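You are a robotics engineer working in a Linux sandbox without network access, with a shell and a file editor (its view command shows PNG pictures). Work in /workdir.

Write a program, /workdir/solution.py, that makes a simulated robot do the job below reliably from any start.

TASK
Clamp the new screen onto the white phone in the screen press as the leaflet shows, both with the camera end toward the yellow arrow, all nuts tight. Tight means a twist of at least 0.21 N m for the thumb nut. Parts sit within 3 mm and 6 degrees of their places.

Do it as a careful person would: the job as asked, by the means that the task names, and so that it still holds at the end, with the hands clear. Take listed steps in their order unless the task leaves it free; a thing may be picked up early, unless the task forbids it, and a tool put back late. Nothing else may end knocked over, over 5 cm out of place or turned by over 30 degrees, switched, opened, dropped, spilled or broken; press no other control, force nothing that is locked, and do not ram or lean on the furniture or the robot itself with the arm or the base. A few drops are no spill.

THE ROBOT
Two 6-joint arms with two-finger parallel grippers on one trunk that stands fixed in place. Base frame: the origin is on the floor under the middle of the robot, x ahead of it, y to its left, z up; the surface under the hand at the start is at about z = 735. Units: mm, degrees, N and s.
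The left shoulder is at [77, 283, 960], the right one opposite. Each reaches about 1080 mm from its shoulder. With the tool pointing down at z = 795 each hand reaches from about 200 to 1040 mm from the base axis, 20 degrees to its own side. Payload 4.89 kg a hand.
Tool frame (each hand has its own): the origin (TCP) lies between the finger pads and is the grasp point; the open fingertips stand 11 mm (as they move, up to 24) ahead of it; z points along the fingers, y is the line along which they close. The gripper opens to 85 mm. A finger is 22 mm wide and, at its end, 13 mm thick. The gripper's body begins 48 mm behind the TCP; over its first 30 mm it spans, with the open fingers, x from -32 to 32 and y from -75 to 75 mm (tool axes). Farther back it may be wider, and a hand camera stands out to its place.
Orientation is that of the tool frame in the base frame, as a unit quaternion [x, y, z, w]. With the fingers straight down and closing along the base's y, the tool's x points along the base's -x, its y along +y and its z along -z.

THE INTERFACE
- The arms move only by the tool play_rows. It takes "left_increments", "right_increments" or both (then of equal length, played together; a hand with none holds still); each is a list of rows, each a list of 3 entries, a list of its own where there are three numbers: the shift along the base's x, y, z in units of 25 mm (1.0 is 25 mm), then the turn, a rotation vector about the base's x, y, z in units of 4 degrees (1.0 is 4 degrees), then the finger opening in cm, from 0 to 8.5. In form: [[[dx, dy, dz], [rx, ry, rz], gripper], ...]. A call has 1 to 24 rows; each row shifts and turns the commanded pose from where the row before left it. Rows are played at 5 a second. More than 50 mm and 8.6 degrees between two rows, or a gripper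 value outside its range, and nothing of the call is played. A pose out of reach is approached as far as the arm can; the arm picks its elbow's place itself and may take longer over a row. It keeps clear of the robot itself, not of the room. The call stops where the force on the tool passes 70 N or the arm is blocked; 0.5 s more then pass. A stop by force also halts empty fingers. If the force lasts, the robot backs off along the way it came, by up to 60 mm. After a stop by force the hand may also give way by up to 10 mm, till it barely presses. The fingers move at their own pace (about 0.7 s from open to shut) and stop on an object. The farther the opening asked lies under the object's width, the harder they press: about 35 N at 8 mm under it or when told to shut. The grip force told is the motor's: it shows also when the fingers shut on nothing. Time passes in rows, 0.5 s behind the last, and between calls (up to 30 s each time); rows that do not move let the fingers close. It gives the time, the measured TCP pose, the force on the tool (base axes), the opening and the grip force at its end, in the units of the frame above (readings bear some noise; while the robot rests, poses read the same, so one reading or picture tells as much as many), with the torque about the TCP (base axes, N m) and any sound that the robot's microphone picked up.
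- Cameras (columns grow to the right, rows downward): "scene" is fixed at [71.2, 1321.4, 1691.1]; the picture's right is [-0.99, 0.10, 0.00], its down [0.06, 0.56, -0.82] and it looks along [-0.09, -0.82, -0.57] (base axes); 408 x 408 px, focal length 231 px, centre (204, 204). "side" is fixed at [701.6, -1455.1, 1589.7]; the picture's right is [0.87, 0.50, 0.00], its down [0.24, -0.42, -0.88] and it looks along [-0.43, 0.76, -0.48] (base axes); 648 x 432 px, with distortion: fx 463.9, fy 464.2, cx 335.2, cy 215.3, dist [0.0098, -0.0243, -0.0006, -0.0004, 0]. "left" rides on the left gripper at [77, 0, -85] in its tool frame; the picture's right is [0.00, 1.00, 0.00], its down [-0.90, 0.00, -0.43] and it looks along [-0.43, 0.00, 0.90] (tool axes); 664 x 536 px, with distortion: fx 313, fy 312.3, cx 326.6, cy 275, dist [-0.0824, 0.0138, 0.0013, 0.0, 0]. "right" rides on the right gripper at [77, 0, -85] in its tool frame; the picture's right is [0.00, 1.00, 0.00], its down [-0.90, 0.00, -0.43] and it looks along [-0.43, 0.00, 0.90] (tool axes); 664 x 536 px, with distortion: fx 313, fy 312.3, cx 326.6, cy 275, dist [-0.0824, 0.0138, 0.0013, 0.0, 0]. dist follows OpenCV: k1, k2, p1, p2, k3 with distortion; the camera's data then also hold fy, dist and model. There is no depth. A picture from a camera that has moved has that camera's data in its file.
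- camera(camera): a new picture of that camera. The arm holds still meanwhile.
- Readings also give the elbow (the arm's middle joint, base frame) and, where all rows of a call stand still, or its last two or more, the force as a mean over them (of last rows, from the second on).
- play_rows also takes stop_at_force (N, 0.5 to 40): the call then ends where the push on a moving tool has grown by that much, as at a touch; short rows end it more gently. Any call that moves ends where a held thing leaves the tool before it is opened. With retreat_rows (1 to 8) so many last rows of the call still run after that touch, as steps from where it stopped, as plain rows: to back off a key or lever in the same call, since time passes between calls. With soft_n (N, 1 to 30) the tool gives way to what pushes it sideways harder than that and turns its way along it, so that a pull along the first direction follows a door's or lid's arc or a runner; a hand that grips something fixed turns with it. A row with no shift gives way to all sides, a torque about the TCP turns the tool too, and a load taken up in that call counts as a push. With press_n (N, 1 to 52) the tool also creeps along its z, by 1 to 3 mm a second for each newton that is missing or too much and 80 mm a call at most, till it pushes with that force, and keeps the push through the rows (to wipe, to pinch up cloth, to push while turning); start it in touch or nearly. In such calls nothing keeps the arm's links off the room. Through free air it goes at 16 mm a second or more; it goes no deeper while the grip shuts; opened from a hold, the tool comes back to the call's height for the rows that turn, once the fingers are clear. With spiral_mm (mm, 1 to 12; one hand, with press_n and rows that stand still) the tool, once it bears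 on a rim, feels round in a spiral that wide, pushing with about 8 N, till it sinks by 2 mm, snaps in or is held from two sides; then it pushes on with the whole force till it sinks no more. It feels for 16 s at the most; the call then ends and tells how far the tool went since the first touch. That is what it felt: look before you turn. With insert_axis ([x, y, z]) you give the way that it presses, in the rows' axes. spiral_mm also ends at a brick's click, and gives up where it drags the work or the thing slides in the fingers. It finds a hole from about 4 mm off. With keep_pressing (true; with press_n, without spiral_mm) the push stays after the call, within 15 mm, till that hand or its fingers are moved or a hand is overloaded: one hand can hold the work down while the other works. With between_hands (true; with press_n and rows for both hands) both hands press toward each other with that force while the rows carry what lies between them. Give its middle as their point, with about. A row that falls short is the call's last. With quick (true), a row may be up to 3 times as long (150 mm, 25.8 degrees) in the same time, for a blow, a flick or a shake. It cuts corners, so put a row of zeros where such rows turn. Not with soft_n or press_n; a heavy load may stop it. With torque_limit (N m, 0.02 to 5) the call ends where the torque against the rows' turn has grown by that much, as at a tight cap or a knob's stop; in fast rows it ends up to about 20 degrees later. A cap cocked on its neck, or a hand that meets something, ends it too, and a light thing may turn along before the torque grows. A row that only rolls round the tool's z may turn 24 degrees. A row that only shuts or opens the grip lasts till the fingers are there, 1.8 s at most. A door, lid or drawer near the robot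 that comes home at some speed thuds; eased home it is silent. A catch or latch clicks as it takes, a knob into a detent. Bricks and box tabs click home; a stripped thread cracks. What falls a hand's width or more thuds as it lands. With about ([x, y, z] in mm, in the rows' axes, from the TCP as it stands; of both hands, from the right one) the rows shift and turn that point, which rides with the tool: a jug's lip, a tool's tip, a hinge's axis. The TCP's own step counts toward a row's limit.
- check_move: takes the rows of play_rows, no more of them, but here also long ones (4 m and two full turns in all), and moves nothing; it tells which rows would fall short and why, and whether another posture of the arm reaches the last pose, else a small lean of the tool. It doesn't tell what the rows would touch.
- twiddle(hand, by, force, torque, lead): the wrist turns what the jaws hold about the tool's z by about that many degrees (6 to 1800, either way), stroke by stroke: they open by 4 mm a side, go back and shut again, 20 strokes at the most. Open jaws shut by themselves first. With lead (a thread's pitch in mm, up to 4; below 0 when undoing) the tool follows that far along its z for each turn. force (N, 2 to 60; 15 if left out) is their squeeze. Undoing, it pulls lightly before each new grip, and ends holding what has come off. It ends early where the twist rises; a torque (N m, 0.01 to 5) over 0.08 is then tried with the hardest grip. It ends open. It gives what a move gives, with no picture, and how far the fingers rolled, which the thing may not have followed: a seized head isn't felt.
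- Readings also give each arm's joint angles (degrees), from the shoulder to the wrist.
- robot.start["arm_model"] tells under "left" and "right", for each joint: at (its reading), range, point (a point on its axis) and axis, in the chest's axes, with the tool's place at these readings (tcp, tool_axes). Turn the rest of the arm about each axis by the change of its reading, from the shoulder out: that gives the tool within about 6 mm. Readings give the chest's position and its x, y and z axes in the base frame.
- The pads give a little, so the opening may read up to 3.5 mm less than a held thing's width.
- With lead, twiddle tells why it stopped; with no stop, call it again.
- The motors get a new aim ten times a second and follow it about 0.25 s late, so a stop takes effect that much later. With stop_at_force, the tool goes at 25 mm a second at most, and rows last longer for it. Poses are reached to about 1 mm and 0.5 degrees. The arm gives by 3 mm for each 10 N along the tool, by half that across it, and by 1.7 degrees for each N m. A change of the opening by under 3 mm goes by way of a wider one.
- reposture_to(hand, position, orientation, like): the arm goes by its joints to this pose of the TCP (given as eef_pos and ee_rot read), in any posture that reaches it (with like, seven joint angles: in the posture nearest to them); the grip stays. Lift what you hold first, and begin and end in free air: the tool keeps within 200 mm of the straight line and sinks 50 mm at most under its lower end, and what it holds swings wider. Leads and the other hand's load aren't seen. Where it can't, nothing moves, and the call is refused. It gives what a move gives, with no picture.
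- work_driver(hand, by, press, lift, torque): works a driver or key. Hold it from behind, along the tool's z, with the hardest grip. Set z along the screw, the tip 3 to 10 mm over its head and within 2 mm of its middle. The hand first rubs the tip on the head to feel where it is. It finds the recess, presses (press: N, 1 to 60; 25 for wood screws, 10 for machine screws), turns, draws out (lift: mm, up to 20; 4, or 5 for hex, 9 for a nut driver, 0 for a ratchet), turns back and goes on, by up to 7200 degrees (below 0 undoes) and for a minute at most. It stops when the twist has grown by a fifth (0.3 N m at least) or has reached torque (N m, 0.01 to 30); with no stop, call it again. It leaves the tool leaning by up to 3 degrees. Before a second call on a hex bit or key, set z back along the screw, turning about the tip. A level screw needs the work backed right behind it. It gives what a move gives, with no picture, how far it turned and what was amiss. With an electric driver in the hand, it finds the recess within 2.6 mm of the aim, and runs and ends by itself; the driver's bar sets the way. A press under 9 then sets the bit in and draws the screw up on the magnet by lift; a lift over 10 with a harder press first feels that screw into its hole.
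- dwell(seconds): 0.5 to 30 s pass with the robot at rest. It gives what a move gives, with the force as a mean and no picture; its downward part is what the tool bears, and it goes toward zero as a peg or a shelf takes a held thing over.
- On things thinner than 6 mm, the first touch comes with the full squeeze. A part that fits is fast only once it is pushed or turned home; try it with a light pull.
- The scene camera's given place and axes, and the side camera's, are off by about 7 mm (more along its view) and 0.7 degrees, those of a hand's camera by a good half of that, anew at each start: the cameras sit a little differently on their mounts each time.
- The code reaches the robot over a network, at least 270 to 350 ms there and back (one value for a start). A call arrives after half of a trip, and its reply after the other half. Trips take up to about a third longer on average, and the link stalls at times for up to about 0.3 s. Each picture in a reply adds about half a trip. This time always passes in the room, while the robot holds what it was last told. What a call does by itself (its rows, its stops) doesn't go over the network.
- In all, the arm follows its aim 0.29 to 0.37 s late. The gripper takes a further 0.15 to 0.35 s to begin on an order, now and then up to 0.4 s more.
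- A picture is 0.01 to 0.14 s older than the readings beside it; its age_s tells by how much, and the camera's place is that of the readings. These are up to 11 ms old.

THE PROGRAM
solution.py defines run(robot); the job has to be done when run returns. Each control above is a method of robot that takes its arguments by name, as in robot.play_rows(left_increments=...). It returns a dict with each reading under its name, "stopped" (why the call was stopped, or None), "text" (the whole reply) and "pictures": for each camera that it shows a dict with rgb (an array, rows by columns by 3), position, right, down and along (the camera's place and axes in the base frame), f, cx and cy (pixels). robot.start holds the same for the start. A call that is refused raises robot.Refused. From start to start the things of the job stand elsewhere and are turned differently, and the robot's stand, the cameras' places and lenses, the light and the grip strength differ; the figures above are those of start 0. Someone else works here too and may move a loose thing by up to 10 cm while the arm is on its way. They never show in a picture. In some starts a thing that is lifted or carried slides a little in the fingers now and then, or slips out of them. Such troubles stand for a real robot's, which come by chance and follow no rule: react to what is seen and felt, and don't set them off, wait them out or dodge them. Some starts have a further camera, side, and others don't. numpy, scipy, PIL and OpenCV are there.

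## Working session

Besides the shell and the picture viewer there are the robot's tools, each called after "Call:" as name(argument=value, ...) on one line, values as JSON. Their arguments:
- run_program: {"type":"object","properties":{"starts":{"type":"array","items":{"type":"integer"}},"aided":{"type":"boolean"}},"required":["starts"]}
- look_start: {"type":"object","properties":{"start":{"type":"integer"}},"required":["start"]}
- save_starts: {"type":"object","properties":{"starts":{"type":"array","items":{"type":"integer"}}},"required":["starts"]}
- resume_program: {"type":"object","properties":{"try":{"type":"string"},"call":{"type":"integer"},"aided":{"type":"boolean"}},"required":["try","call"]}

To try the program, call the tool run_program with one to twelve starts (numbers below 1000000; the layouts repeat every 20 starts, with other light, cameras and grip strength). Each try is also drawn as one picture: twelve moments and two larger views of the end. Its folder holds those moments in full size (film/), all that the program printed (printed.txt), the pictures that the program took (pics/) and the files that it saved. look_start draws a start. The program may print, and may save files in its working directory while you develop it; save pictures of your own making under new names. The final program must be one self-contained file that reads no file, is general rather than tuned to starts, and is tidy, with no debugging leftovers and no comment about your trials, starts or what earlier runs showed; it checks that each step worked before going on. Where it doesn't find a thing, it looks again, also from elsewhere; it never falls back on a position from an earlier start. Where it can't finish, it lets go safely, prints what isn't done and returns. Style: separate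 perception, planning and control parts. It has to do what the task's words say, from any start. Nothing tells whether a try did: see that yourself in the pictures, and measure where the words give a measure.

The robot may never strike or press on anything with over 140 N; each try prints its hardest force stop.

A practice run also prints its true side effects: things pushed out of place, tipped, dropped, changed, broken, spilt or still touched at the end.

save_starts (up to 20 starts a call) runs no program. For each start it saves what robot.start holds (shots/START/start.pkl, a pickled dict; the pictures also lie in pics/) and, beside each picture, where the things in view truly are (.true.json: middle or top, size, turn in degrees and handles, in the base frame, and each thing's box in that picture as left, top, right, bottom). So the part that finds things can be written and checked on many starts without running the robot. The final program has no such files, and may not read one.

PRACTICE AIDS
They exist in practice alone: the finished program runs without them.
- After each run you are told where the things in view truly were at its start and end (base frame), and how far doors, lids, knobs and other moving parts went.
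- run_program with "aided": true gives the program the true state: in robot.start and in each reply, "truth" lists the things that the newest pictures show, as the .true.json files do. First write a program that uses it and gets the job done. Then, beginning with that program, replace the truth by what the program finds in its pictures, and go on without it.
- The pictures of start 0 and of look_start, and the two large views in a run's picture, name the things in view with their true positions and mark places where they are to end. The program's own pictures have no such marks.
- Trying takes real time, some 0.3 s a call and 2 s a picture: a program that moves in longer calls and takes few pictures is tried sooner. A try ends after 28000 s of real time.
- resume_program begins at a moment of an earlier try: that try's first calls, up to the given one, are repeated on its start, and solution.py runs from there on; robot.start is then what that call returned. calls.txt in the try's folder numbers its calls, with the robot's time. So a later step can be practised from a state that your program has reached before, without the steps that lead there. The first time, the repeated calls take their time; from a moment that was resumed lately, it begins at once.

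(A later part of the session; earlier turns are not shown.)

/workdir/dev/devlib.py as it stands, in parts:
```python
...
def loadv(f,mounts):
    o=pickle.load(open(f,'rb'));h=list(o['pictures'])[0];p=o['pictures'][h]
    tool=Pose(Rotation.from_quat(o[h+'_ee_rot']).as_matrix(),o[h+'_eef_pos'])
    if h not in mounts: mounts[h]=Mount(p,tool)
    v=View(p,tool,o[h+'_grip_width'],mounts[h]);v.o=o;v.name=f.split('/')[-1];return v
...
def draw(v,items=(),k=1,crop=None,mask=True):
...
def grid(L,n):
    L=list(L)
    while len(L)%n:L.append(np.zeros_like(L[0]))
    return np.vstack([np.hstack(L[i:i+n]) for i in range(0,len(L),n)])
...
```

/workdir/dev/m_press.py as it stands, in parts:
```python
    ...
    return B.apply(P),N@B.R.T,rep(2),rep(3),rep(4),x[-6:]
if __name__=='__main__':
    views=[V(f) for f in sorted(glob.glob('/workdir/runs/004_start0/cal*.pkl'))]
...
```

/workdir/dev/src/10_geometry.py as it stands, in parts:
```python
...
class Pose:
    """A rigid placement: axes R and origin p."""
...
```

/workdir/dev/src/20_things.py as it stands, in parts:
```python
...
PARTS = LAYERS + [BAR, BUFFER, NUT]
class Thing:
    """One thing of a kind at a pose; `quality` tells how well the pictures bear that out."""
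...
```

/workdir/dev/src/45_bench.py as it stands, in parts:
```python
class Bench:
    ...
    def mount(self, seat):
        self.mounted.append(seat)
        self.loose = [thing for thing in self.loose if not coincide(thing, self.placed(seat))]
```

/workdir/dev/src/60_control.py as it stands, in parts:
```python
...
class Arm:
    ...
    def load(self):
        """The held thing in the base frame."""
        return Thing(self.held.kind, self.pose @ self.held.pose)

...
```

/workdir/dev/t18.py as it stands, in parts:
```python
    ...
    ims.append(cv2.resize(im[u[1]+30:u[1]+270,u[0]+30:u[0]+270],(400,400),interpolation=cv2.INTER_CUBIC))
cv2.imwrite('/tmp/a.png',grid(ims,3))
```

```bash
cd /workdir/runs; sed -n '76,400p' 010_start62/log.txt | grep -v "^      \|aim pic\|\[down\|\[picked\|hover pic" | cut -c1-330 | sed 's/stopped in row.*change//' | head -90; cd ../dev; cat > show.py <<'E'
from devlib import *
KINDS={k.name:k for k in PARTS}
def lv(run,n):
    m={};v=loadv(f'/workdir/runs/{run}/v{n:03d}.pkl',m);v.mount.values=v.o['mount'];v.press=Pose(*v.o['press']) if v.o.get('press') else None
    h=v.o.get('held');v.held=Thing(KINDS[h[0]],v.tool@Pose(h[1],h[2])) if h else None
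    return v
if __name__=='__main__':
    ims=[]
    for a in sys.argv[1:]:
        r,ns=a.split(':');r=glob.glob(f'/workdir/runs/{r.replace("_","_start")}')[0].split('/')[-1]
        for n in ns.split(','):
            im=draw(lv(r,int(n)),mask=False);cv2.putText(im,f'{r} {n}',(5,525),0,.7,(0,255,255),2);ims.append(im)
    im=grid(ims,min(3,len(ims)));k=min(1,1400/im.shape[1]);cv2.imwrite('/tmp/a.png',cv2.resize(im,None,fx=k,fy=k,interpolation=cv2.INTER_AREA))
E
python show.py 010_62:1,43,11
```

```text
  grasp pressure plate (466.6,-205.9,751.7) y1.7 t11.5 q1.00 h2 held[16.   -0.5   9.13] tilt6 open70 depth7.4 cost7.2
  [pushed [-0.12  0.12 -1.69]] #280 t=472.3 (331.9,-22.4,789.8) y-178.2 t0.0 F[0.1 0.9 2.3] w=58.3 g=38.3  
  seat pic62 q1.00 (-0.1,-0.5,-1.3) y-0.0 t0.7
== fit_part cross bar #284 t=478.0
  grasp cross bar (415.2,225.4,745.0) y87.0 t0.2 q0.99 h87 held[ 0.    0.   16.81] tilt0 open32 depth7.5 cost0.6
  [pushed [-0.4   0.26 -0.28]] #302 t=512.3 (352.2,-20.4,804.6) y-88.1 t0.1 F[-1.2 -0.5  7.6] w=20.1 g=37.7  
  seat pic65 q1.00 (0.5,0.2,0.0) y-0.1 t1.0
== fit_part cross bar #306 t=518.4
  grasp cross bar (294.5,193.7,745.0) y170.8 t0.3 q0.99 h-9 held[ 0.    0.   16.81] tilt0 open32 depth7.5 cost0.6
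  [pushed [-0.14  0.54  0.14]] #323 t=551.3 (280.7,-23.0,803.0) y-88.4 t0.2 F[-0.6 -0.6  5.7] w=20.1 g=36.2  
  seat pic68 q1.00 (1.1,0.2,-0.6) y-0.2 t0.3
== fit_part buffer #327 t=557.4
  grasp buffer (274.1,77.6,749.0) y0.1 t0.2 q0.96 h60 held[ 0.    0.   12.84] tilt0 open31 depth11.5 cost0.4
  [pushed [ 0.07 -0.46 -1.05]] #342 t=584.2 (351.3,23.9,810.5) y-117.9 t0.1 F[-0.6 -0.1  4.2] w=17.7 g=30.8  
  seat pic71 q0.90 (0.4,-0.2,-1.3) y0.0 t0.3
== fit_part buffer #346 t=589.7
  grasp buffer (357.1,131.5,749.0) y0.1 t0.5 q0.96 h60 held[ 0.    0.   12.84] tilt0 open31 depth11.5 cost0.4
  [pushed [ 0.37 -0.8  -0.74]] #361 t=616.7 (282.6,-70.6,811.0) y-118.2 t0.3 F[-6.  -2.1  7. ] w=17.8 g=31.9  
  seat pic74 q0.95 (0.2,-0.1,0.5) y0.0 t0.1
== fit_part buffer #365 t=622.1
  grasp buffer (339.9,-201.1,749.0) y0.1 t0.5 q0.96 h45 held[ 0.    0.   12.84] tilt0 open31 depth11.5 cost0.4
  [pushed [-0.2   0.16 -0.67]] #379 t=646.9 (353.8,-67.2,810.5) y-133.1 t0.3 F[-0.3  0.3  7.5] w=17.5 g=31.4  
  seat pic77 q0.75 (-0.2,0.2,-0.4) y0.0 t0.3
== fit_part buffer #383 t=652.4
  grasp buffer (294.6,122.0,749.0) y0.1 t0.2 q0.96 h60 held[ 0.    0.   12.84] tilt0 open31 depth11.5 cost0.4
  [pushed [-0.26 -0.17 -1.32]] #401 t=682.1 (279.1,21.9,811.5) y-118.2 t0.4 F[-0.2 -1.2  4.6] w=19.0 g=36.8  
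  seat pic80 q0.90 (0.1,-0.0,-2.0) y0.0 t0.2
== fit_part thumb nut #405 t=687.4
  grasp thumb nut (224.7,-143.4,751.0) y-13.1 t1.0 q1.00 h59 held[ 0.    0.   10.45] tilt0 open38 depth13.5 cost0.4
  [  touch10 left 8.4] #422 t=715.9 (351.1,24.2,828.7) y-105.7 t0.2 F[-0.5 -1.1 -0.1] w=28.0 g=39.3 d 
  [pushed [ 0.11 -0.16  5.93]] #422 t=715.9 (351.1,24.2,828.7) y-105.7 t0.2 F[-0.5 -1.1 -0.1] w=28.0 g=39.3 d 
  [twiddle 1080 {'lead': 1.25, 'torque': 0.08} T[0.0, 0.01, 0.03]] #423 t=784.3 (350.9,24.4,825.9) y74.0 t0.7 F[ 0.1 -0.3 -0.2] w=41.6 g=0.1  ['fingers rolled: 1080.0', 'strokes: 7']
  [twiddle 1080 {'lead': 1.25, 'torque': 0.08} T[-0.02, -0.01, -0.03]] #424 t=849.4 (350.8,24.4,823.5) y74.0 t0.8 F[ 0.4  0.  -0.6] w=41.6 g=0.1  ['fingers rolled: 900.0', 'strokes: 6']
  [twiddle 1080 {'lead': 1.25, 'torque': 0.08} T[-0.03, -0.01, 0.01]] #425 t=911.2 (350.6,23.8,822.1) y-110.4 t1.2 F[ 0.1  0.3 -0.6] w=41.6 g=0.1 the twist at the wrist rose to the torque asked for ['fingers rolled: 421.0', 'strokes: 7']
!! SETBACK #428 pic83 q[1.0, 1.0, 0.39, 0.63] the thumb nut is not seen in its place
  [TAKE STOCK] #428 t=914.2 (350.9,23.9,865.9) y-110.4 t1.2 F[-0.6 -0.6  0.4] w=41.6 g=0.0  
  survey right pic90 press (316.7,-22.8,751.0) y1.8 t0.0 mount [ 0.22 -1.35 -2.81 -0.15  0.01  0.06] unexpl 0
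== fit_part thumb nut #451 t=949.9
  grasp thumb nut (283.0,-149.4,751.0) y-8.6 t0.7 q1.00 h63 held[ 0.    0.   10.45] tilt0 open38 depth13.5 cost0.4
  [  touch10 left 8.4] #467 t=984.8 (281.8,-70.6,829.6) y-103.6 t0.1 F[ 0.2  0.6 -0.8] w=26.1 g=43.9 d 
  [pushed [-0.39  0.22  5.87]] #467 t=984.8 (281.8,-70.6,829.6) y-103.6 t0.1 F[ 0.2  0.6 -0.8] w=26.1 g=43.9 d 
  [twiddle 1080 {'lead': 1.25, 'torque': 0.08} T[0.04, 0.01, 0.02]] #468 t=1052.4 (282.0,-70.5,826.9) y76.6 t0.8 F[ 0.4 -0.4  0. ] w=38.8 g=0.0  ['fingers rolled: 1080.0', 'strokes: 7']
  [twiddle 1080 {'lead': 1.25, 'torque': 0.08} T[0.0, 0.01, -0.02]] #469 t=1119.5 (281.8,-70.3,823.6) y66.7 t0.7 F[-0.7  0.9  1.1] w=38.8 g=0.0  ['fingers rolled: 910.0', 'strokes: 6']
  [twiddle 1080 {'lead': 1.25, 'torque': 0.08} T[0.01, 0.0, 0.02]] #470 t=1160.3 (281.7,-70.3,822.7) y160.8 t0.7 F[ 0.6 -0.9  0. ] w=39.2 g=0.1 the twist at the wrist rose to the torque asked for ['fingers rolled: 324.0', 'strokes: 4']
  seat pic93 q1.00 (0.0,-0.1,-2.3) y-13.0 t0.1
== fit_part thumb nut #473 t=1163.3
  grasp thumb nut (285.1,-204.2,751.0) y-11.8 t1.0 q1.00 h60 held[ 0.    0.   10.45] tilt0 open38 depth13.5 cost0.4
  [  touch10 left 11.1] #492 t=1195.8 (353.8,-68.2,832.9) y-140.4 t0.1 F[0.  0.9 0.9] w=25.6 g=43.8 d 
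  [  touch10 left 9.5] #493 t=1197.7 (354.1,-67.9,831.3) y-140.4 t0.3 F[-0.7  0.5  4.4] w=25.6 g=44.0 d 
  [pushed [0.83 0.47 6.95]] #493 t=1197.7 (354.1,-67.9,831.3) y-140.4 t0.3 F[-0.7  0.5  4.4] w=25.6 g=44.0 d 
  [twiddle 1080 {'lead': 1.25, 'torque': 0.08} T[-0.02, 0.03, -0.02]] #494 t=1266.4 (353.8,-68.4,840.7) y60.3 t0.8 F[-0.6  0.9 -0.2] w=38.9 g=0.0  ['fingers rolled: 1060.0', 'strokes: 7']
  [twiddle 1080 {'lead': 1.25, 'torque': 0.08} T[0.04, -0.04, 0.02]] #495 t=1326.7 (354.6,-69.3,846.7) y-119.7 t0.9 F[0.  0.9 0.7] w=0.0 g=36.6 the grip shut on nothing ['fingers rolled: 540.0', 'strokes: 4']
!! SETBACK #498 pic96 q[0.31, 0.4, 0.53, 0.51] the thumb nut is not seen in its place
  [TAKE STOCK] #498 t=1329.8 (355.2,-67.5,887.7) y-119.7 t0.9 F[-0.8 -0.4  0.5] w=0.0 g=36.7  
  survey right pic103 press (316.4,-23.2,751.0) y1.7 t0.0 mount [ 0.22 -1.35 -2.81 -0.15  0.01  0.06] unexpl 0
== fit_part thumb nut #522 t=1367.1
  grasp thumb nut (558.2,-72.0,751.0) y-5.0 t0.1 q1.00 h31 held[ 0.    0.   10.45] tilt0 open38 depth13.5 cost0.4
  [  touch10 left 8.1] #538 t=1405.0 (279.0,22.1,830.5) y-108.6 t0.5 F[-0.2 -0.8  0.3] w=25.9 g=44.1 d 
  [pushed [-0.11  0.    5.62]] #538 t=1405.0 (279.0,22.1,830.5) y-108.6 t0.5 F[-0.2 -0.8  0.3] w=25.9 g=44.1 d 
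  [twiddle 1080 {'lead': 1.25, 'torque': 0.08} T[-0.01, -0.01, 0.02]] #539 t=1466.2 (278.6,22.1,827.6) y81.8 t0.7 F[ 0.1 -0.2 -0.3] w=39.1 g=0.1  ['fingers rolled: 890.0', 'strokes: 6']
  seat pic106 q0.83 (-0.2,0.1,3.5) y13.0 t0.2
== tighten thumb nut #542 t=1469.2
!! SETBACK #546 pic107 q[1.0, 0.83, 1.0, 0.97] the thumb nut is not seen in its place
  [TAKE STOCK] #546 t=1477.4 (351.1,24.2,884.0) y-106.3 t0.1 F[ 0.2  0.1 -0.4] w=39.1 g=0.1  
  survey right pic114 press (316.3,-22.9,751.0) y1.9 t0.0 mount [ 0.22 -1.35 -2.81 -0.15  0.01  0.06] unexpl 0
!! SETBACK #572 pic115 q[1.0, 0.91, 1.0, 0.74] the thumb nut is not seen in its place
  [TAKE STOCK] #572 t=1518.0 (349.2,24.3,881.3) y-106.3 t0.2 F[-0.4  0.1  0.6] w=39.1 g=0.1  
  survey right pic122 press (316.2,-22.9,751.0) y1.9 t0.0 mount [ 0.22 -1.35 -2.81 -0.15  0.01  0.06] unexpl 0
!! SETBACK #598 pic123 q[0.91, 0.74, 0.91, 0.94] the thumb nut is not seen in its place
  [TAKE STOCK] #598 t=1559.2 (349.2,22.8,883.0) y-105.8 t0.0 F[-1.  -0.6  0.3] w=39.1 g=0.0  
  survey right pic130 press (316.3,-22.8,751.0) y1.9 t0.0 mount [ 0.22 -1.35 -2.81 -0.15  0.01  0.06] unexpl 0
!! SETBACK #624 pic131 q[1.0, 0.89, 1.0, 0.71] the thumb nut is not seen in its place
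  [TAKE STOCK] #624 t=1600.4 (349.4,24.9,882.3) y-106.1 t0.4 F[0.  0.1 0.1] w=39.1 g=0.1  
  survey right pic138 press (316.2,-23.0,751.0) y1.9 t0.0 mount [ 0.22 -1.35 -2.81 -0.15  0.01  0.06] unexpl 0
!! SETBACK #650 pic139 q[0.91, 0.8, 0.88, 0.94] the thumb nut is not seen in its place
  [TAKE STOCK] #650 t=1640.7 (351.1,23.3,882.8) y-106.1 t0.3 F[-1.1 -0.6 -0.2] w=39.1 g=0.1  
  survey right pic146 press (316.3,-22.7,751.0) y1.9 t0.0 mount [ 0.22 -1.35 -2.81 -0.15  0.01  0.06] unexpl 0
!! SETBACK #676 pic147 q[0.89, 0.94, 0.89, 0.89] the thumb nut is not seen in its place
  [TAKE STOCK] #676 t=1681.1 (350.7,24.8,882.3) y-106.0 t0.1 F[ 0.4  0.6 -0.9] w=39.1 g=0.2  
  survey right pic154 press (316.2,-22.9,751.0) y1.9 t0.0 mount [ 0.22 -1.35 -2.81 -0.15  0.01  0.06] unexpl 0
!! SETBACK #702 pic155 q[1.0, 0.86, 1.0, 0.83] the thumb nut is not seen in its place
!! SETBACK #702 pic155 q[1.0, 0.86, 1.0, 0.83] the thumb nut failed 7 times
END 704 155 1731.1
```

View /tmp/a.png

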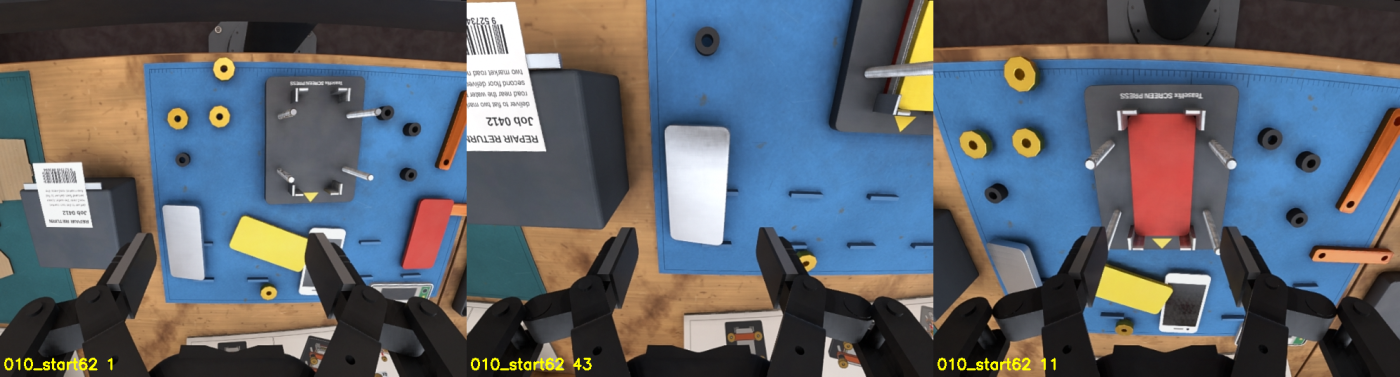

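```bash
cd /workdir/runs; grep -v "^      \|aim pic\|\[down\|\[picked\|hover pic" 010_start78/log.txt | sed -n '/fit_part thumb/,$p' | cut -c1-300 | sed 's/stopped in row.*change//' | head -22;  echo; grep -v "^      \|aim pic\|hover pic" 010_start64/log.txt | sed -n '/fit_part screen/,/fit_part cross/p' | grep -v "survey\|\[picked" | cut -c1-200 | sed 's/stopped in row.*change//' | head -40; grep -A12 "fit_part buffer" 010_start64/log.txt | grep "SETB\|pushed\|seat" | head -4 | cut -c1-200; python - <<'E'
import json,glob
names=set()
for n in range(20):
    for f in glob.glob(f'/workdir/shots/{n}/pics/*.true.json'):
        T=json.load(open(f));T=T if isinstance(T,list) else T.get('things')
        for t in T:names.add(t['name'])
print(names)
E
```

```text
== fit_part thumb nut #244 t=453.3
  grasp thumb nut (249.6,-61.3,750.7) y-6.0 t0.8 q1.00 h-78 held[ 0.    0.   10.45] tilt0 open38 depth13.5 cost0.4
  [  touch10 left 7.1] #261 t=482.7 (290.2,11.5,828.1) y110.8 t0.2 F[ 0.1 -0.3  1.5] w=25.9 g=20.5 d  
  [pushed [-0.26  0.46  4.62]] #261 t=482.7 (290.2,11.5,828.1) y110.8 t0.2 F[ 0.1 -0.3  1.5] w=25.9 g=20.5 d  
  [twiddle 1080 {'lead': 1.25, 'torque': 0.08} T[0.03, -0.02, 0.02]] #262 t=549.5 (290.8,10.5,825.9) y-19.0 t0.8 F[ 0.1 -0.1  0. ] w=38.8 g=0.1  ['fingers rolled: 1030.0', 'strokes: 7']
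  [twiddle 1080 {'lead': 1.25, 'torque': 0.08} T[0.02, 0.02, 0.02]] #263 t=614.7 (292.6,10.2,823.1) y-18.3 t0.5 F[ 0.2  0.5 -0.2] w=38.8 g=0.1  ['fingers rolled: 900.0', 'strokes: 6']
  [twiddle 1080 {'lead': 1.25, 'torque': 0.08} T[-0.03, -0.03, 0.01]] #264 t=655.3 (290.6,10.1,822.1) y38.6 t0.7 F[-0.4  0.   0.8] w=39.9 g=0.0 the twist at the wrist rose to the torque asked for ['fingers rolled: 307.0', 'strokes: 4']
!! SETBACK #267 pic49 q[1.0, 1.0, 1.0, 1.0] the thumb nut is not seen in its place
  [TAKE STOCK] #267 t=658.4 (290.7,11.0,864.3) y38.6 t0.7 F[0.3 0.  0.2] w=39.9 g=0.1  
  survey left pic56 press (324.5,57.6,750.7) y-177.7 t0.0 mount [ 0.22  1.34 -2.72 -0.02 -0.07  0.36] unexpl 0
  grasp thumb nut (290.7,10.4,810.0) y8.4 t0.8 q1.00 h-64 held[ 0.    0.   10.45] tilt0 open38 depth13.5 cost0.4
!! SETBACK #302 pic57 q[0.93, 0.25, 0.33, 0.37] the left arm fell short of its goal
  [TAKE STOCK] #302 t=731.5 (290.6,11.7,823.7) y116.7 t0.3 F[  2.8   2.8 -17.7] w=25.7 g=25.0  
!! SETBACK #303 pic57 q[0.93, 0.25, 0.33, 0.37] the thumb nut slipped out of the fingers
  [TAKE STOCK] #303 t=733.7 (291.2,9.9,843.3) y116.7 t0.1 F[ 0.6  0.  -0.3] w=15.3 g=0.1 stopped in row 3 (left hand): the held thing left the tool; the commanded pose is now the measured one 
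  survey left pic64 press (324.0,53.7,750.7) y-176.6 t0.0 mount [ 0.22  1.34 -2.72 -0.02 -0.07  0.36] unexpl 0
  grasp thumb nut (291.2,5.7,810.1) y4.0 t0.7 q1.00 h-32 held[ 0.    0.   10.45] tilt0 open38 depth13.5 cost0.4
!! SETBACK #338 pic65 q[0.91, 0.96, 1.0, 1.0] the left arm fell short of its goal
  [TAKE STOCK] #338 t=797.2 (290.6,7.2,824.8) y148.4 t0.5 F[  2.7   1.4 -17.8] w=27.7 g=23.7  
!! SETBACK #340 pic65 q[0.91, 0.96, 1.0, 1.0] the thumb nut slipped out of the fingers
  [TAKE STOCK] #340 t=799.9 (291.5,5.3,843.3) y148.3 t0.2 F[ 0.2  0.6 -0.7] w=17.2 g=0.0 stopped in row 1 (left hand): the held thing left the tool; the commanded pose is now the measured one 
  survey left pic72 press (323.4,46.4,750.7) y-174.6 t0.0 mount [ 0.22  1.34 -2.72 -0.02 -0.07  0.36] unexpl 0

== fit_part screen #63 t=108.6
  grasp screen (349.5,125.2,747.0) y-177.6 t0.8 q1.00 h2 held[ 0.    0.   18.27] tilt0 open70 depth1.2 cost4.0
  [down dz=[-0.04  0.8   0.05]] #73 t=124.2 (349.5,126.0,765.2) y-177.9 t0.2 F[ 1.  -0.5 -0.4] w=70.6 g=0.2  
!! SETBACK #74 pic16 q[0.0, 0.06, 0.18, 0.17] the fingers did not close on the screen
  [TAKE STOCK] #74 t=126.1 (349.9,125.9,768.1) y-177.9 t0.8 F[0.4 0.1 2.5] w=45.3 g=2.1 stopped in row 3 (right hand): the held thing left the tool; the commanded pose is now the measured one 
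  grasp screen (349.5,132.6,746.9) y-178.2 t0.3 q1.00 h2 held[ 0.    0.   15.96] tilt0 open70 depth3.5 cost1.8
  [down dz=[ 0.74  0.01 -0.59]] #107 t=196.4 (348.8,132.6,763.5) y-178.1 t0.3 F[ 0.5 -0.1  0.4] w=70.1 g=0.1  
  [pushed [ 0.21 -0.08 -0.37]] #117 t=216.0 (395.6,-38.5,781.4) y-7.5 t0.2 F[-0.9  2.8  6.8] w=57.5 g=31.0  
  seat pic27 q0.99 (0.3,-0.2,0.9) y0.1 t0.5
== fit_part yellow pad #121 t=221.4
  grasp yellow pad (602.7,-251.7,746.4) y57.1 t9.6 q0.97 h57 held[ 0.   -0.42 10.29] tilt0 open70 depth4.4 cost4.1
  [down dz=[-0.41 -0.05  1.65]] #128 t=235.2 (602.6,-251.1,755.0) y-122.8 t0.1 F[-0.9  0.4  0.3] w=70.3 g=0.1  
  [pushed [-0.21  0.29 -0.94]] #137 t=251.3 (395.1,-37.9,782.9) y172.4 t0.3 F[ 0.1 -0.3  4.9] w=57.7 g=31.6  
  seat pic31 q0.99 (-0.6,0.1,0.4) y-0.1 t0.1
== fit_part pressure plate #141 t=257.0
  grasp pressure plate (399.7,-258.7,746.9) y9.4 t0.8 q1.00 h9 held[16.    0.    9.96] tilt0 open70 depth9.5 cost2.2
  [  touch4 left 16.5] #151 t=271.5 (415.2,-253.0,773.3) y-170.4 t0.9 F[0.6 4.4 1.8] w=70.0 g=0.0 d 
!! SETBACK #151 pic32 q[0.07, 0.08, 0.08, 0.1] the fingers did not get down beside the pressure plate
  [TAKE STOCK] #151 t=271.5 (415.2,-253.0,773.3) y-170.4 t0.9 F[0.6 4.4 1.8] w=70.0 g=0.0 d 
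  grasp pressure plate (399.7,-258.8,746.9) y9.3 t0.8 q1.00 h9 held[0.   0.   9.96] tilt0 open70 depth9.5 cost0.6
!! SETBACK #182 pic40 q[1.0, 0.92, 0.85, 0.85] the right arm fell short of its goal
  [TAKE STOCK] #182 t=323.6 (399.3,-257.8,775.8) y-170.8 t2.1 F[-2.8  8.8 13.6] w=73.2 g=4.4  
!! SETBACK #185 pic40 q[1.0, 0.92, 0.85, 0.85] the right arm fell short of its goal
  [TAKE STOCK] #185 t=328.2 (400.5,-259.6,783.3) y-170.6 t0.1 F[ 0.   0.5 -0.2] w=70.4 g=0.0  
  grasp pressure plate (399.8,-258.9,746.9) y9.3 t0.8 q1.00 h9 held[8.   0.   9.96] tilt0 open70 depth9.5 cost1.3
!! SETBACK #215 pic48 q[1.0, 0.94, 0.96, 0.92] the right arm fell short of its goal
  [TAKE STOCK] #215 t=378.4 (409.4,-257.4,781.0) y-170.8 t1.2 F[-1.8  5.3  9.8] w=71.7 g=2.1  
  grasp pressure plate (399.4,-258.8,746.9) y9.4 t0.8 q1.00 h9 held[16.    0.    9.96] tilt0 open70 depth9.5 cost6.2
!! SETBACK #246 pic56 q[0.96, 0.95, 1.0, 0.93] the right arm fell short of its goal
  [TAKE STOCK] #246 t=428.8 (416.2,-254.6,776.5) y-170.7 t2.2 F[-2.5  8.8 13.9] w=73.2 g=3.7  
!! SETBACK #249 pic56 q[0.96, 0.95, 1.0, 0.93] the right arm fell short of its goal
  [TAKE STOCK] #249 t=433.5 (415.3,-256.5,783.8) y-170.6 t0.2 F[0.3 0.4 0. ] w=70.3 g=0.1  
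  grasp pressure plate (399.5,-258.9,746.9) y9.3 t0.8 q1.00 h9 held[-8.    0.    9.96] tilt0 open66 depth9.5 cost2.8
  [down dz=[-0.48  0.45 -1.08]] #279 t=484.5 (392.0,-259.7,757.9) y-171.1 t0.4 F[ 0.3 -0.5  0.8] w=66.6 g=0.0  
  [pushed [ 0.4  -0.26 -1.1 ]] #289 t=500.2 (387.6,-37.1,789.8) y172.5 t0.3 F[-1.6 -0.2  1.7] w=58.0 g=26.0  
  seat pic67 q1.00 (0.3,0.1,-0.5) y0.2 t0.0
== fit_part cross bar #293 t=505.7
  [pushed [-0.15  0.37 -1.69]] #349 t=604.2 (436.5,2.7,810.1) y-127.4 t0.3 F[-0.9 -0.5  4.5] w=18.7 g=25.2  
  seat pic76 q0.85 (0.0,0.0,-1.6) y0.0 t0.1
  [pushed [-0.16  1.17 -1.35]] #368 t=636.0 (352.6,-78.9,810.8) y-127.2 t0.5 F[ 1.1 -0.3  1.5] w=18.6 g=24.3  
!! SETBACK #372 pic79 q[1.0, 0.9, 0.91, 0.7] the buffer is not seen in its place
{'white phone body', 'thumb nut', 'black tray', 'pressure plate', 'rubber buffer', 'pump hood', 'screen press base', 'red rubber bed', 'address label', 'label feeder', 'leaflet', 'yellow rubber pad', 'new screen', 'cross bar'}
```

View /workdir/runs/010_start60/film.png

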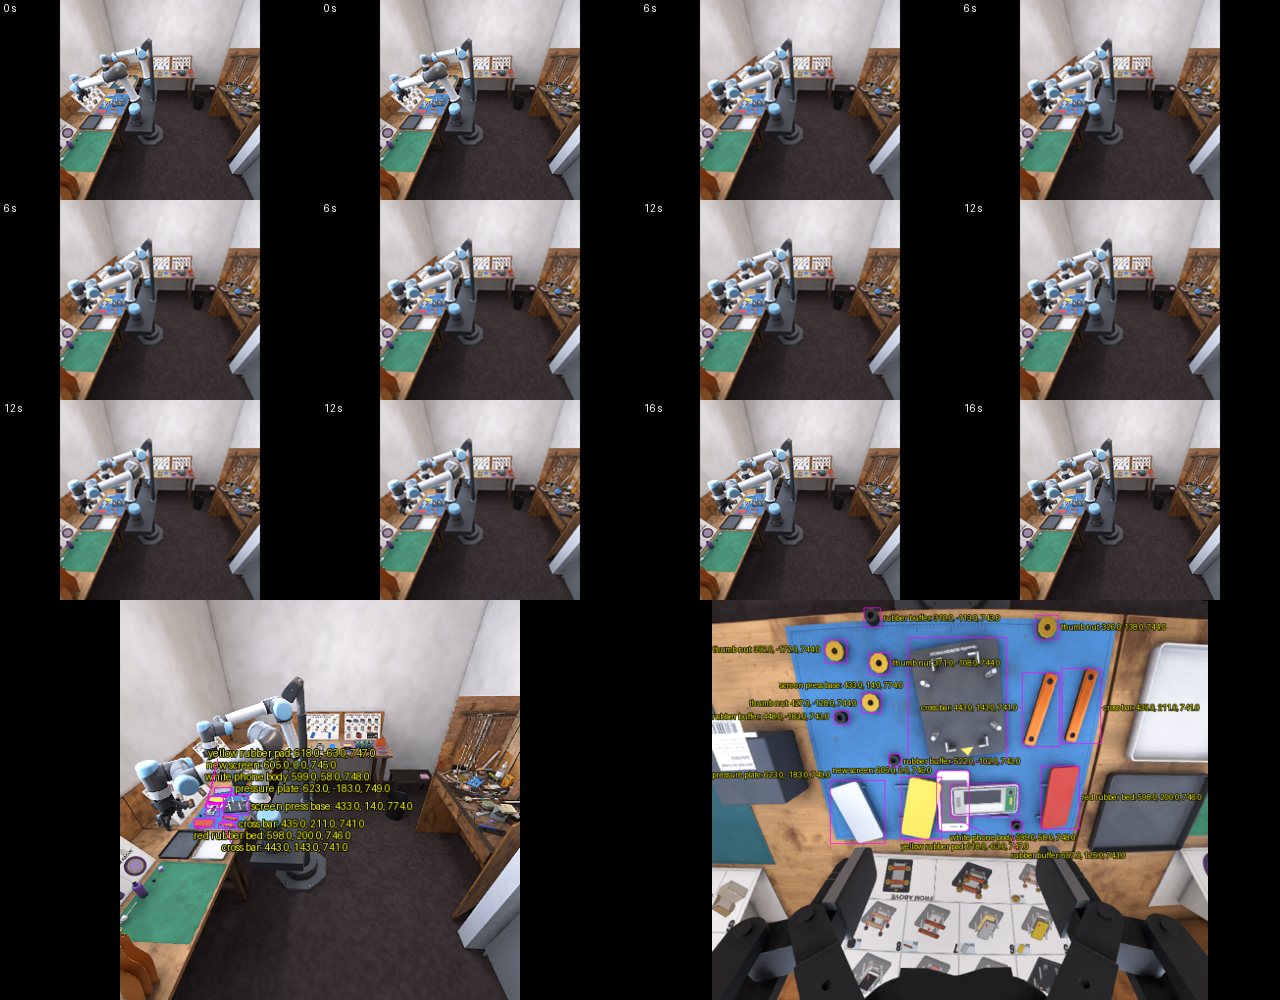

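```bash
cd /workdir && wc -l dev/src/*.py && cat dev/src/10_geometry.py dev/src/20_things.py
```

```text
  114 dev/src/10_geometry.py
  194 dev/src/20_things.py
  155 dev/src/30_view.py
  223 dev/src/40_find.py
  187 dev/src/45_bench.py
  226 dev/src/50_plan.py
  189 dev/src/60_control.py
  364 dev/src/70_job.py
 1652 total
import functools
import itertools

import cv2
import numpy as np
from scipy.spatial.transform import Rotation

# =============================================================================
# Geometry (millimetres and degrees throughout)
# =============================================================================

UP = np.array([0.0, 0.0, 1.0])
POINTING_DOWN = np.diag([-1.0, 1.0, -1.0])
HALF_TURN = (0, 0, 0, 0, 0, 180)


def turn(rotation_vector):
    return Rotation.from_rotvec(rotation_vector, degrees=True).as_matrix()


def turn_vector(matrix):
    return Rotation.from_matrix(matrix).as_rotvec(degrees=True)


def wrap(angle, period=360.0):
    return (angle + period / 2) % period - period / 2


def downward(yaw, pitch=0.0):
    """Tool axes with the fingers down and the camera looking toward the heading `yaw`."""
    return turn([0, 0, yaw]) @ turn([0, pitch, 0]) @ POINTING_DOWN


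class Pose:
    """A rigid placement: axes R and origin p."""

    def __init__(self, R=None, p=(0, 0, 0)):
        self.R = np.eye(3) if R is None else np.array(R, float)
        self.p = np.array(p, float)

    @classmethod
    def level(cls, x, y, z, yaw=0.0):
        return cls(turn([0, 0, yaw]), (x, y, z))

    def __matmul__(self, other):
        return Pose(self.R @ other.R, self.apply(other.p))

    def apply(self, points):
        return np.asarray(points, float) @ self.R.T + self.p

    def inverse(self):
        return Pose(self.R.T, -self.R.T @ self.p)

    def shifted(self, shift):
        return Pose(self.R, self.p + shift)

    def at_height(self, z):
        return Pose(self.R, (self.p[0], self.p[1], z))

    def raised(self, height):
        return self.shifted(height * UP)

    def advanced(self, distance):
        """Shifted along its own z."""
        return self.shifted(distance * self.R[:, 2])

    def levelled(self):
        return Pose.level(*self.p, self.yaw)

    def nudged(self, step):
        """Shifted along and turned about its own axes."""
        return self @ Pose(turn(step[3:]), step[:3])

    def gap_to(self, other):
        """Distance and angle to another pose."""
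        return np.linalg.norm(other.p - self.p), np.linalg.norm(turn_vector(self.R.T @ other.R))

    @property
    def yaw(self):
        return np.degrees(np.arctan2(self.R[1, 0], self.R[0, 0]))

    @property
    def heading(self):
        """Of a tool that points down: where its camera looks."""
        return wrap(self.yaw + 180)

    @property
    def tilt(self):
        return np.degrees(np.arccos(min(1.0, abs(self.R[2, 2]))))


def rounded_box(length, width, radius, centre=(0.0, 0.0)):
    """Anticlockwise outline of a rectangle with round corners."""
    corners = []
    for k, (sx, sy) in enumerate([(1, 1), (-1, 1), (-1, -1), (1, -1)]):
        angles = np.radians(90 * k + np.linspace(0, 90, 5 if radius else 1))
        middle = [sx * (length / 2 - radius), sy * (width / 2 - radius)]
        corners.append(middle + radius * np.c_[np.cos(angles), np.sin(angles)])
    return np.vstack(corners) + centre


def circle(radius, centre=(0.0, 0.0), sides=24):
    angles = (np.arange(sides) + 0.5) * 2 * np.pi / sides
    return radius / np.cos(np.pi / sides) * np.c_[np.cos(angles), np.sin(angles)] + centre


def lifted(outline, z):
    return np.c_[outline, np.full(len(outline), float(z))]


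def lookup(cells, layer):
    """A raster's values at (column, row) places; beyond the raster those of its border."""
    columns = np.clip(np.rint(cells[..., 0]).astype(int), 0, layer.shape[1] - 1)
    return layer[np.clip(np.rint(cells[..., 1]).astype(int), 0, layer.shape[0] - 1), columns]


# =============================================================================
# What the things and the gripper look like
#
# A thing's frame has its origin in the middle of its top face, z up and x along
# its length: toward the camera end of phone and screen, toward the press's arrow.
# =============================================================================

ALWAYS, WALL_HIDDEN, WALL_SEEN = 0, -1, 1
BRIGHTER, EITHER, DARKER = 1, 0, -1
HOLE = "hole"


def edge_points(outline, z=0.0, inside=EITHER, when=ALWAYS, spacing=3.0, closed=True):
    """Rows of (point, outward normal, brightness inside, when it shows) along an outline."""
    outline = np.asarray(outline, float)
    ends = np.roll(outline, -1, axis=0) if closed else outline[1:]
    rows = []
    for a, b in zip(outline, ends):
        length = np.linalg.norm(b - a)
        along = (b - a) / length
        count = max(1, int(length / spacing))
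        for share in (np.arange(count) + 0.5) / count:
            rows.append([*(a + share * (b - a)), z, along[1], -along[0], 0.0, inside, when])
    return np.array(rows)


def patch(x0, x1, y0, y1):
    return rounded_box(x1 - x0, y1 - y0, 0, ((x0 + x1) / 2, (y0 + y1) / 2))


def within(outline, points):
    """How deep each point lies inside a convex anticlockwise outline; below 0 is outside."""
    sides = np.roll(outline, -1, axis=0) - outline
    inward = sides[:, ::-1] * [-1, 1] / np.linalg.norm(sides, axis=1, keepdims=True)
    return ((points[..., None, :2] - outline) * inward).sum(-1).min(-1)


def colour_patches(paint):
    """Sample points, colour and weight for each painted area; a weight below 0 marks
    where the rim's colour must not show: in the holes and in a ring around the thing."""
    outline, rim = paint[0]
    half = outline.max(0) + 8
    step = np.sqrt(half.prod()) / 24
    points = np.array(list(itertools.product(*[np.arange(-h, h, step) for h in half])))
    depths = [within(area, points) for area, _ in paint]
    areas = [np.all([depths[k] > 1.5] + [depth < -1.5 for depth in depths[k + 1:]], axis=0) for k in range(len(paint))]
    holes = [area for area, (_, colour) in zip(areas, paint) if colour == HOLE]
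    patches = [(area, colour, 1.0) for area, (_, colour) in zip(areas, paint) if colour not in (None, HOLE)]
    patches += [(np.any(holes, axis=0), rim, -1.0)] if holes else []
    patches += [((depths[0] < -3.5) & (depths[0] > -7), rim, -0.4 if holes else -1.0)]
    shuffle = np.random.default_rng(0).permutation
    return [(shuffle(points[area])[:60], colour, weight) for area, colour, weight in patches]


class Shape:
    """An upright prism under its top face."""

    def __init__(self, outline, height):
        self.outline, self.height = outline, height
        self.length, self.width = np.ptp(outline, axis=0)

    def body(self, pose, margin=0.0):
        """Corner points of its volume, those of the top face first."""
        outline = self.outline * (1 + 2 * margin / np.array([self.length, self.width]))
        return pose.apply(np.vstack([lifted(outline, 0), lifted(outline, -self.height)]))


class Kind(Shape):
    """Shape and looks of one kind of thing; `paint` lists (outline, colour) from the bottom up."""

    def __init__(self, name, height, paint, edges, symmetry, count=1):
        super().__init__(paint[0][0], height)
        self.name, self.count = name, count
        self.patches = colour_patches(paint)
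        self.edges = np.vstack(edges)
        self.symmetry = symmetry        # the turn after which it looks the same
        self.is_round = symmetry < 90


STUD, STUDS = Shape(circle(4, sides=8), 61.0), [(36, 46), (-36, -46), (36, -46), (-36, 46)]
GUIDE, GUIDES = Shape(rounded_box(14, 15, 0), 23.0), [(x, y) for x in (59.6, -59.6) for y in (26.1, -26.1)]
RIB, RIBS = Shape(rounded_box(4, 34, 0), 7.0), [(x, y) for x in (69.5, 136.5) for y in (-180, -90, 0, 90, 180)]
THREAD_PITCH, THREAD_ENTRY = 1.25, 6.5       # a nut meets the thread that far above its seat
SCREEN_MARKS = np.array([(52, 14.3), (52, 14.3), (52, -4), (52, 0), (52, 4)])

_slab = rounded_box(124, 58, 8)
_board, _battery = patch(38.7, 55.2, -23, 23), patch(-38, 29.4, -5, 20.3)
_glass = patch(-44.7, 44.7, -24.8, 24.8)
_bar = rounded_box(113.4, 19.8, 4)
_bar_holes = [circle(4.5, (x, 0), 32) for x in (46, -46)]
_nut, _ring, _bore = circle(13.15, sides=10) @ turn([0, 0, 18])[:2, :2].T, circle(9.5), circle(4.5, sides=20)
_base, _mat = rounded_box(169.4, 129.4, 8), rounded_box(374, 494, 0)
_arrow = np.array([[68.85, -11.35], [83.3, 0], [68.85, 11.35]])
_guides = [np.array([[66.6, 19], [66.6, 33.6], [52.5, 33.6]])[::sx * sy] * (sx, sy)
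           for sx in (1, -1) for sy in (1, -1)]

BED = Kind("red bed", 5, [(_slab, "red")], [edge_points(_slab)], 180)
PHONE = Kind("phone", 6, [(_slab, "pale"), (_board, "green"), (_battery, "grey")],
             [edge_points(_slab, 0, BRIGHTER), edge_points(_battery, 0, DARKER),
              edge_points(_board, 0, DARKER)], 360)
SCREEN = Kind("screen", 2, [(_slab, "pale"), (_glass, "glass")],
              [edge_points(_slab), edge_points(_glass, 0, DARKER)], 360)
PAD = Kind("yellow pad", 5, [(_slab, "yellow")], [edge_points(_slab)], 180)
PLATE = Kind("pressure plate", 10, [(_slab, "pale"), (_glass, "pale"), (_battery, "pale")],
             [edge_points(_slab, 0, BRIGHTER)], 180)
BAR = Kind("cross bar", 8, [(_bar, "orange")] + [(hole, HOLE) for hole in _bar_holes],
           [edge_points(_bar)] + [edge_points(hole) for hole in _bar_holes], 180, 2)
BUFFER = Kind("buffer", 12, [(_ring, "rubber"), (_bore, HOLE)],
              [edge_points(_ring, 0, EITHER, WALL_HIDDEN), edge_points(_ring, 0, BRIGHTER, WALL_SEEN),
               edge_points(_ring, -12, EITHER, WALL_SEEN), edge_points(_bore, 0, DARKER)], 15, 4)
NUT = Kind("thumb nut", 14, [(_nut, "brass"), (_bore, HOLE)],
           [edge_points(_nut, spacing=2), edge_points(_bore, 0, DARKER)], 36, 4)
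PRESS = Kind("press", 14, [(_base, "grey"), (rounded_box(136, 72, 8), None), (_arrow, "yellow")],
             [edge_points(_base, 0, EITHER, WALL_HIDDEN, 4), edge_points(_arrow, 0, BRIGHTER)]
             + [edge_points(guide, GUIDE.height, BRIGHTER, closed=False) for guide in _guides]
             + [edge_points(circle(3.07, stud, 14), STUD.height, BRIGHTER, WALL_HIDDEN) for stud in STUDS], 360)
MAT = Kind("mat", 2, [(_mat, None)],
           [edge_points(_mat, spacing=12)]
           + [edge_points(RIB.outline + rib, RIB.height, BRIGHTER) for rib in RIBS], 360)
LAYERS = [BED, PHONE, SCREEN, PAD, PLATE]
PARTS = LAYERS + [BAR, BUFFER, NUT]


class Thing:
    """One thing of a kind at a pose; `quality` tells how well the pictures bear that out."""

    def __init__(self, kind, pose, quality=1.0):
        self.kind, self.pose, self.quality = kind, pose, quality

    def body(self, margin=0.0):
        return self.kind.body(self.pose, margin)

    def footprint(self, margin=0.0):
        return self.body(margin)[:len(self.kind.outline), :2]

    def top_at(self, points):
        """The height of its top face's plane over the given places."""
        normal = self.pose.R[:, 2]
        return self.pose.p[2] - (points[..., :2] - self.pose.p[:2]) @ normal[:2] / normal[2]

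    def overlap(self, other, margin=0.0):
        """Area and middle of the part of the table that both of them stand over."""
        area, corners = cv2.intersectConvexConvex(self.footprint(margin).astype(np.float32),
                                                  other.footprint().astype(np.float32))
        return area, corners.reshape(-1, 2).mean(0) if area > 0 else None


FULL_OPENING = 85.0
CAMERA_PLACE = np.array([77.0, 0.0, -85.0])     # in the tool frame
CLEAR_SIGHT = np.array([-0.25, 0.0, 0.968])     # toward the middle of what the fingers leave of the picture


def tip_reach(opening):
    """How far the fingertips stand ahead of the TCP; they swing on an arc."""
    return 24.5 - 0.96 * (57 - np.sqrt(57 ** 2 - (opening / 2 - 5.1) ** 2))


def hand_sections(opening):
    """The hand as convex blocks in the tool frame, each a list of (half x, y from, y to, z)."""
    y, tip = opening / 2, tip_reach(opening)
    finger = [[(11, y, y + 7, tip), (11, y, y + 7, tip - 39)],
              [(8, y + 6, y + 13, tip - 3), (13, y + 5, y + 18, tip - 39)],
              [(13, y + 2, y + 18, tip - 39), (10, y + 2, y + 38, tip - 53), (20, 4, 30, -60)],
              [(13, y + 22, max(y + 41, 70), tip - 54), (15, 35, 78, -75)]]
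    blocks = [[(x, side * a, side * b, z) for x, a, b, z in block] for block in finger for side in (1, -1)]
    return blocks + [[(13, -38, 38, -48), (32, -40, 40, -62), (38, -45, 45, -80)]]


def hand_blocks(opening):
    """Corner points of each block of the hand."""
    return [np.array([(sx * x, y, z) for x, a, b, z in block for sx in (1, -1) for y in (a, b)], float)
            for block in hand_sections(opening)]


def hand_points(opening):
    """Points that fill the hand and its camera, to test them against the surroundings."""
    def span(a, b, step):
        return np.linspace(a, b, int(abs(b - a) / step) + 2)

    points = list(itertools.product(span(55, 105, 12), span(-25, 25, 12), [-75]))
    for block in hand_sections(opening):
        for lower, upper in zip(np.array(block), np.array(block[1:])):
            for share in np.linspace(0, 1, 4):
                x, a, b, z = lower + share * (upper - lower)
                points += itertools.product(span(-x, x, 7), span(a, b, 7), [z])
    return np.array(points)


@functools.lru_cache(maxsize=None)
def swept_by_hand(width, opening):
    """The points of the hand both open and closed on a width, with the fingertips at z = 0."""
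    return np.vstack([hand_points(w) - tip_reach(w) * UP for w in (opening, width + 2)])
```

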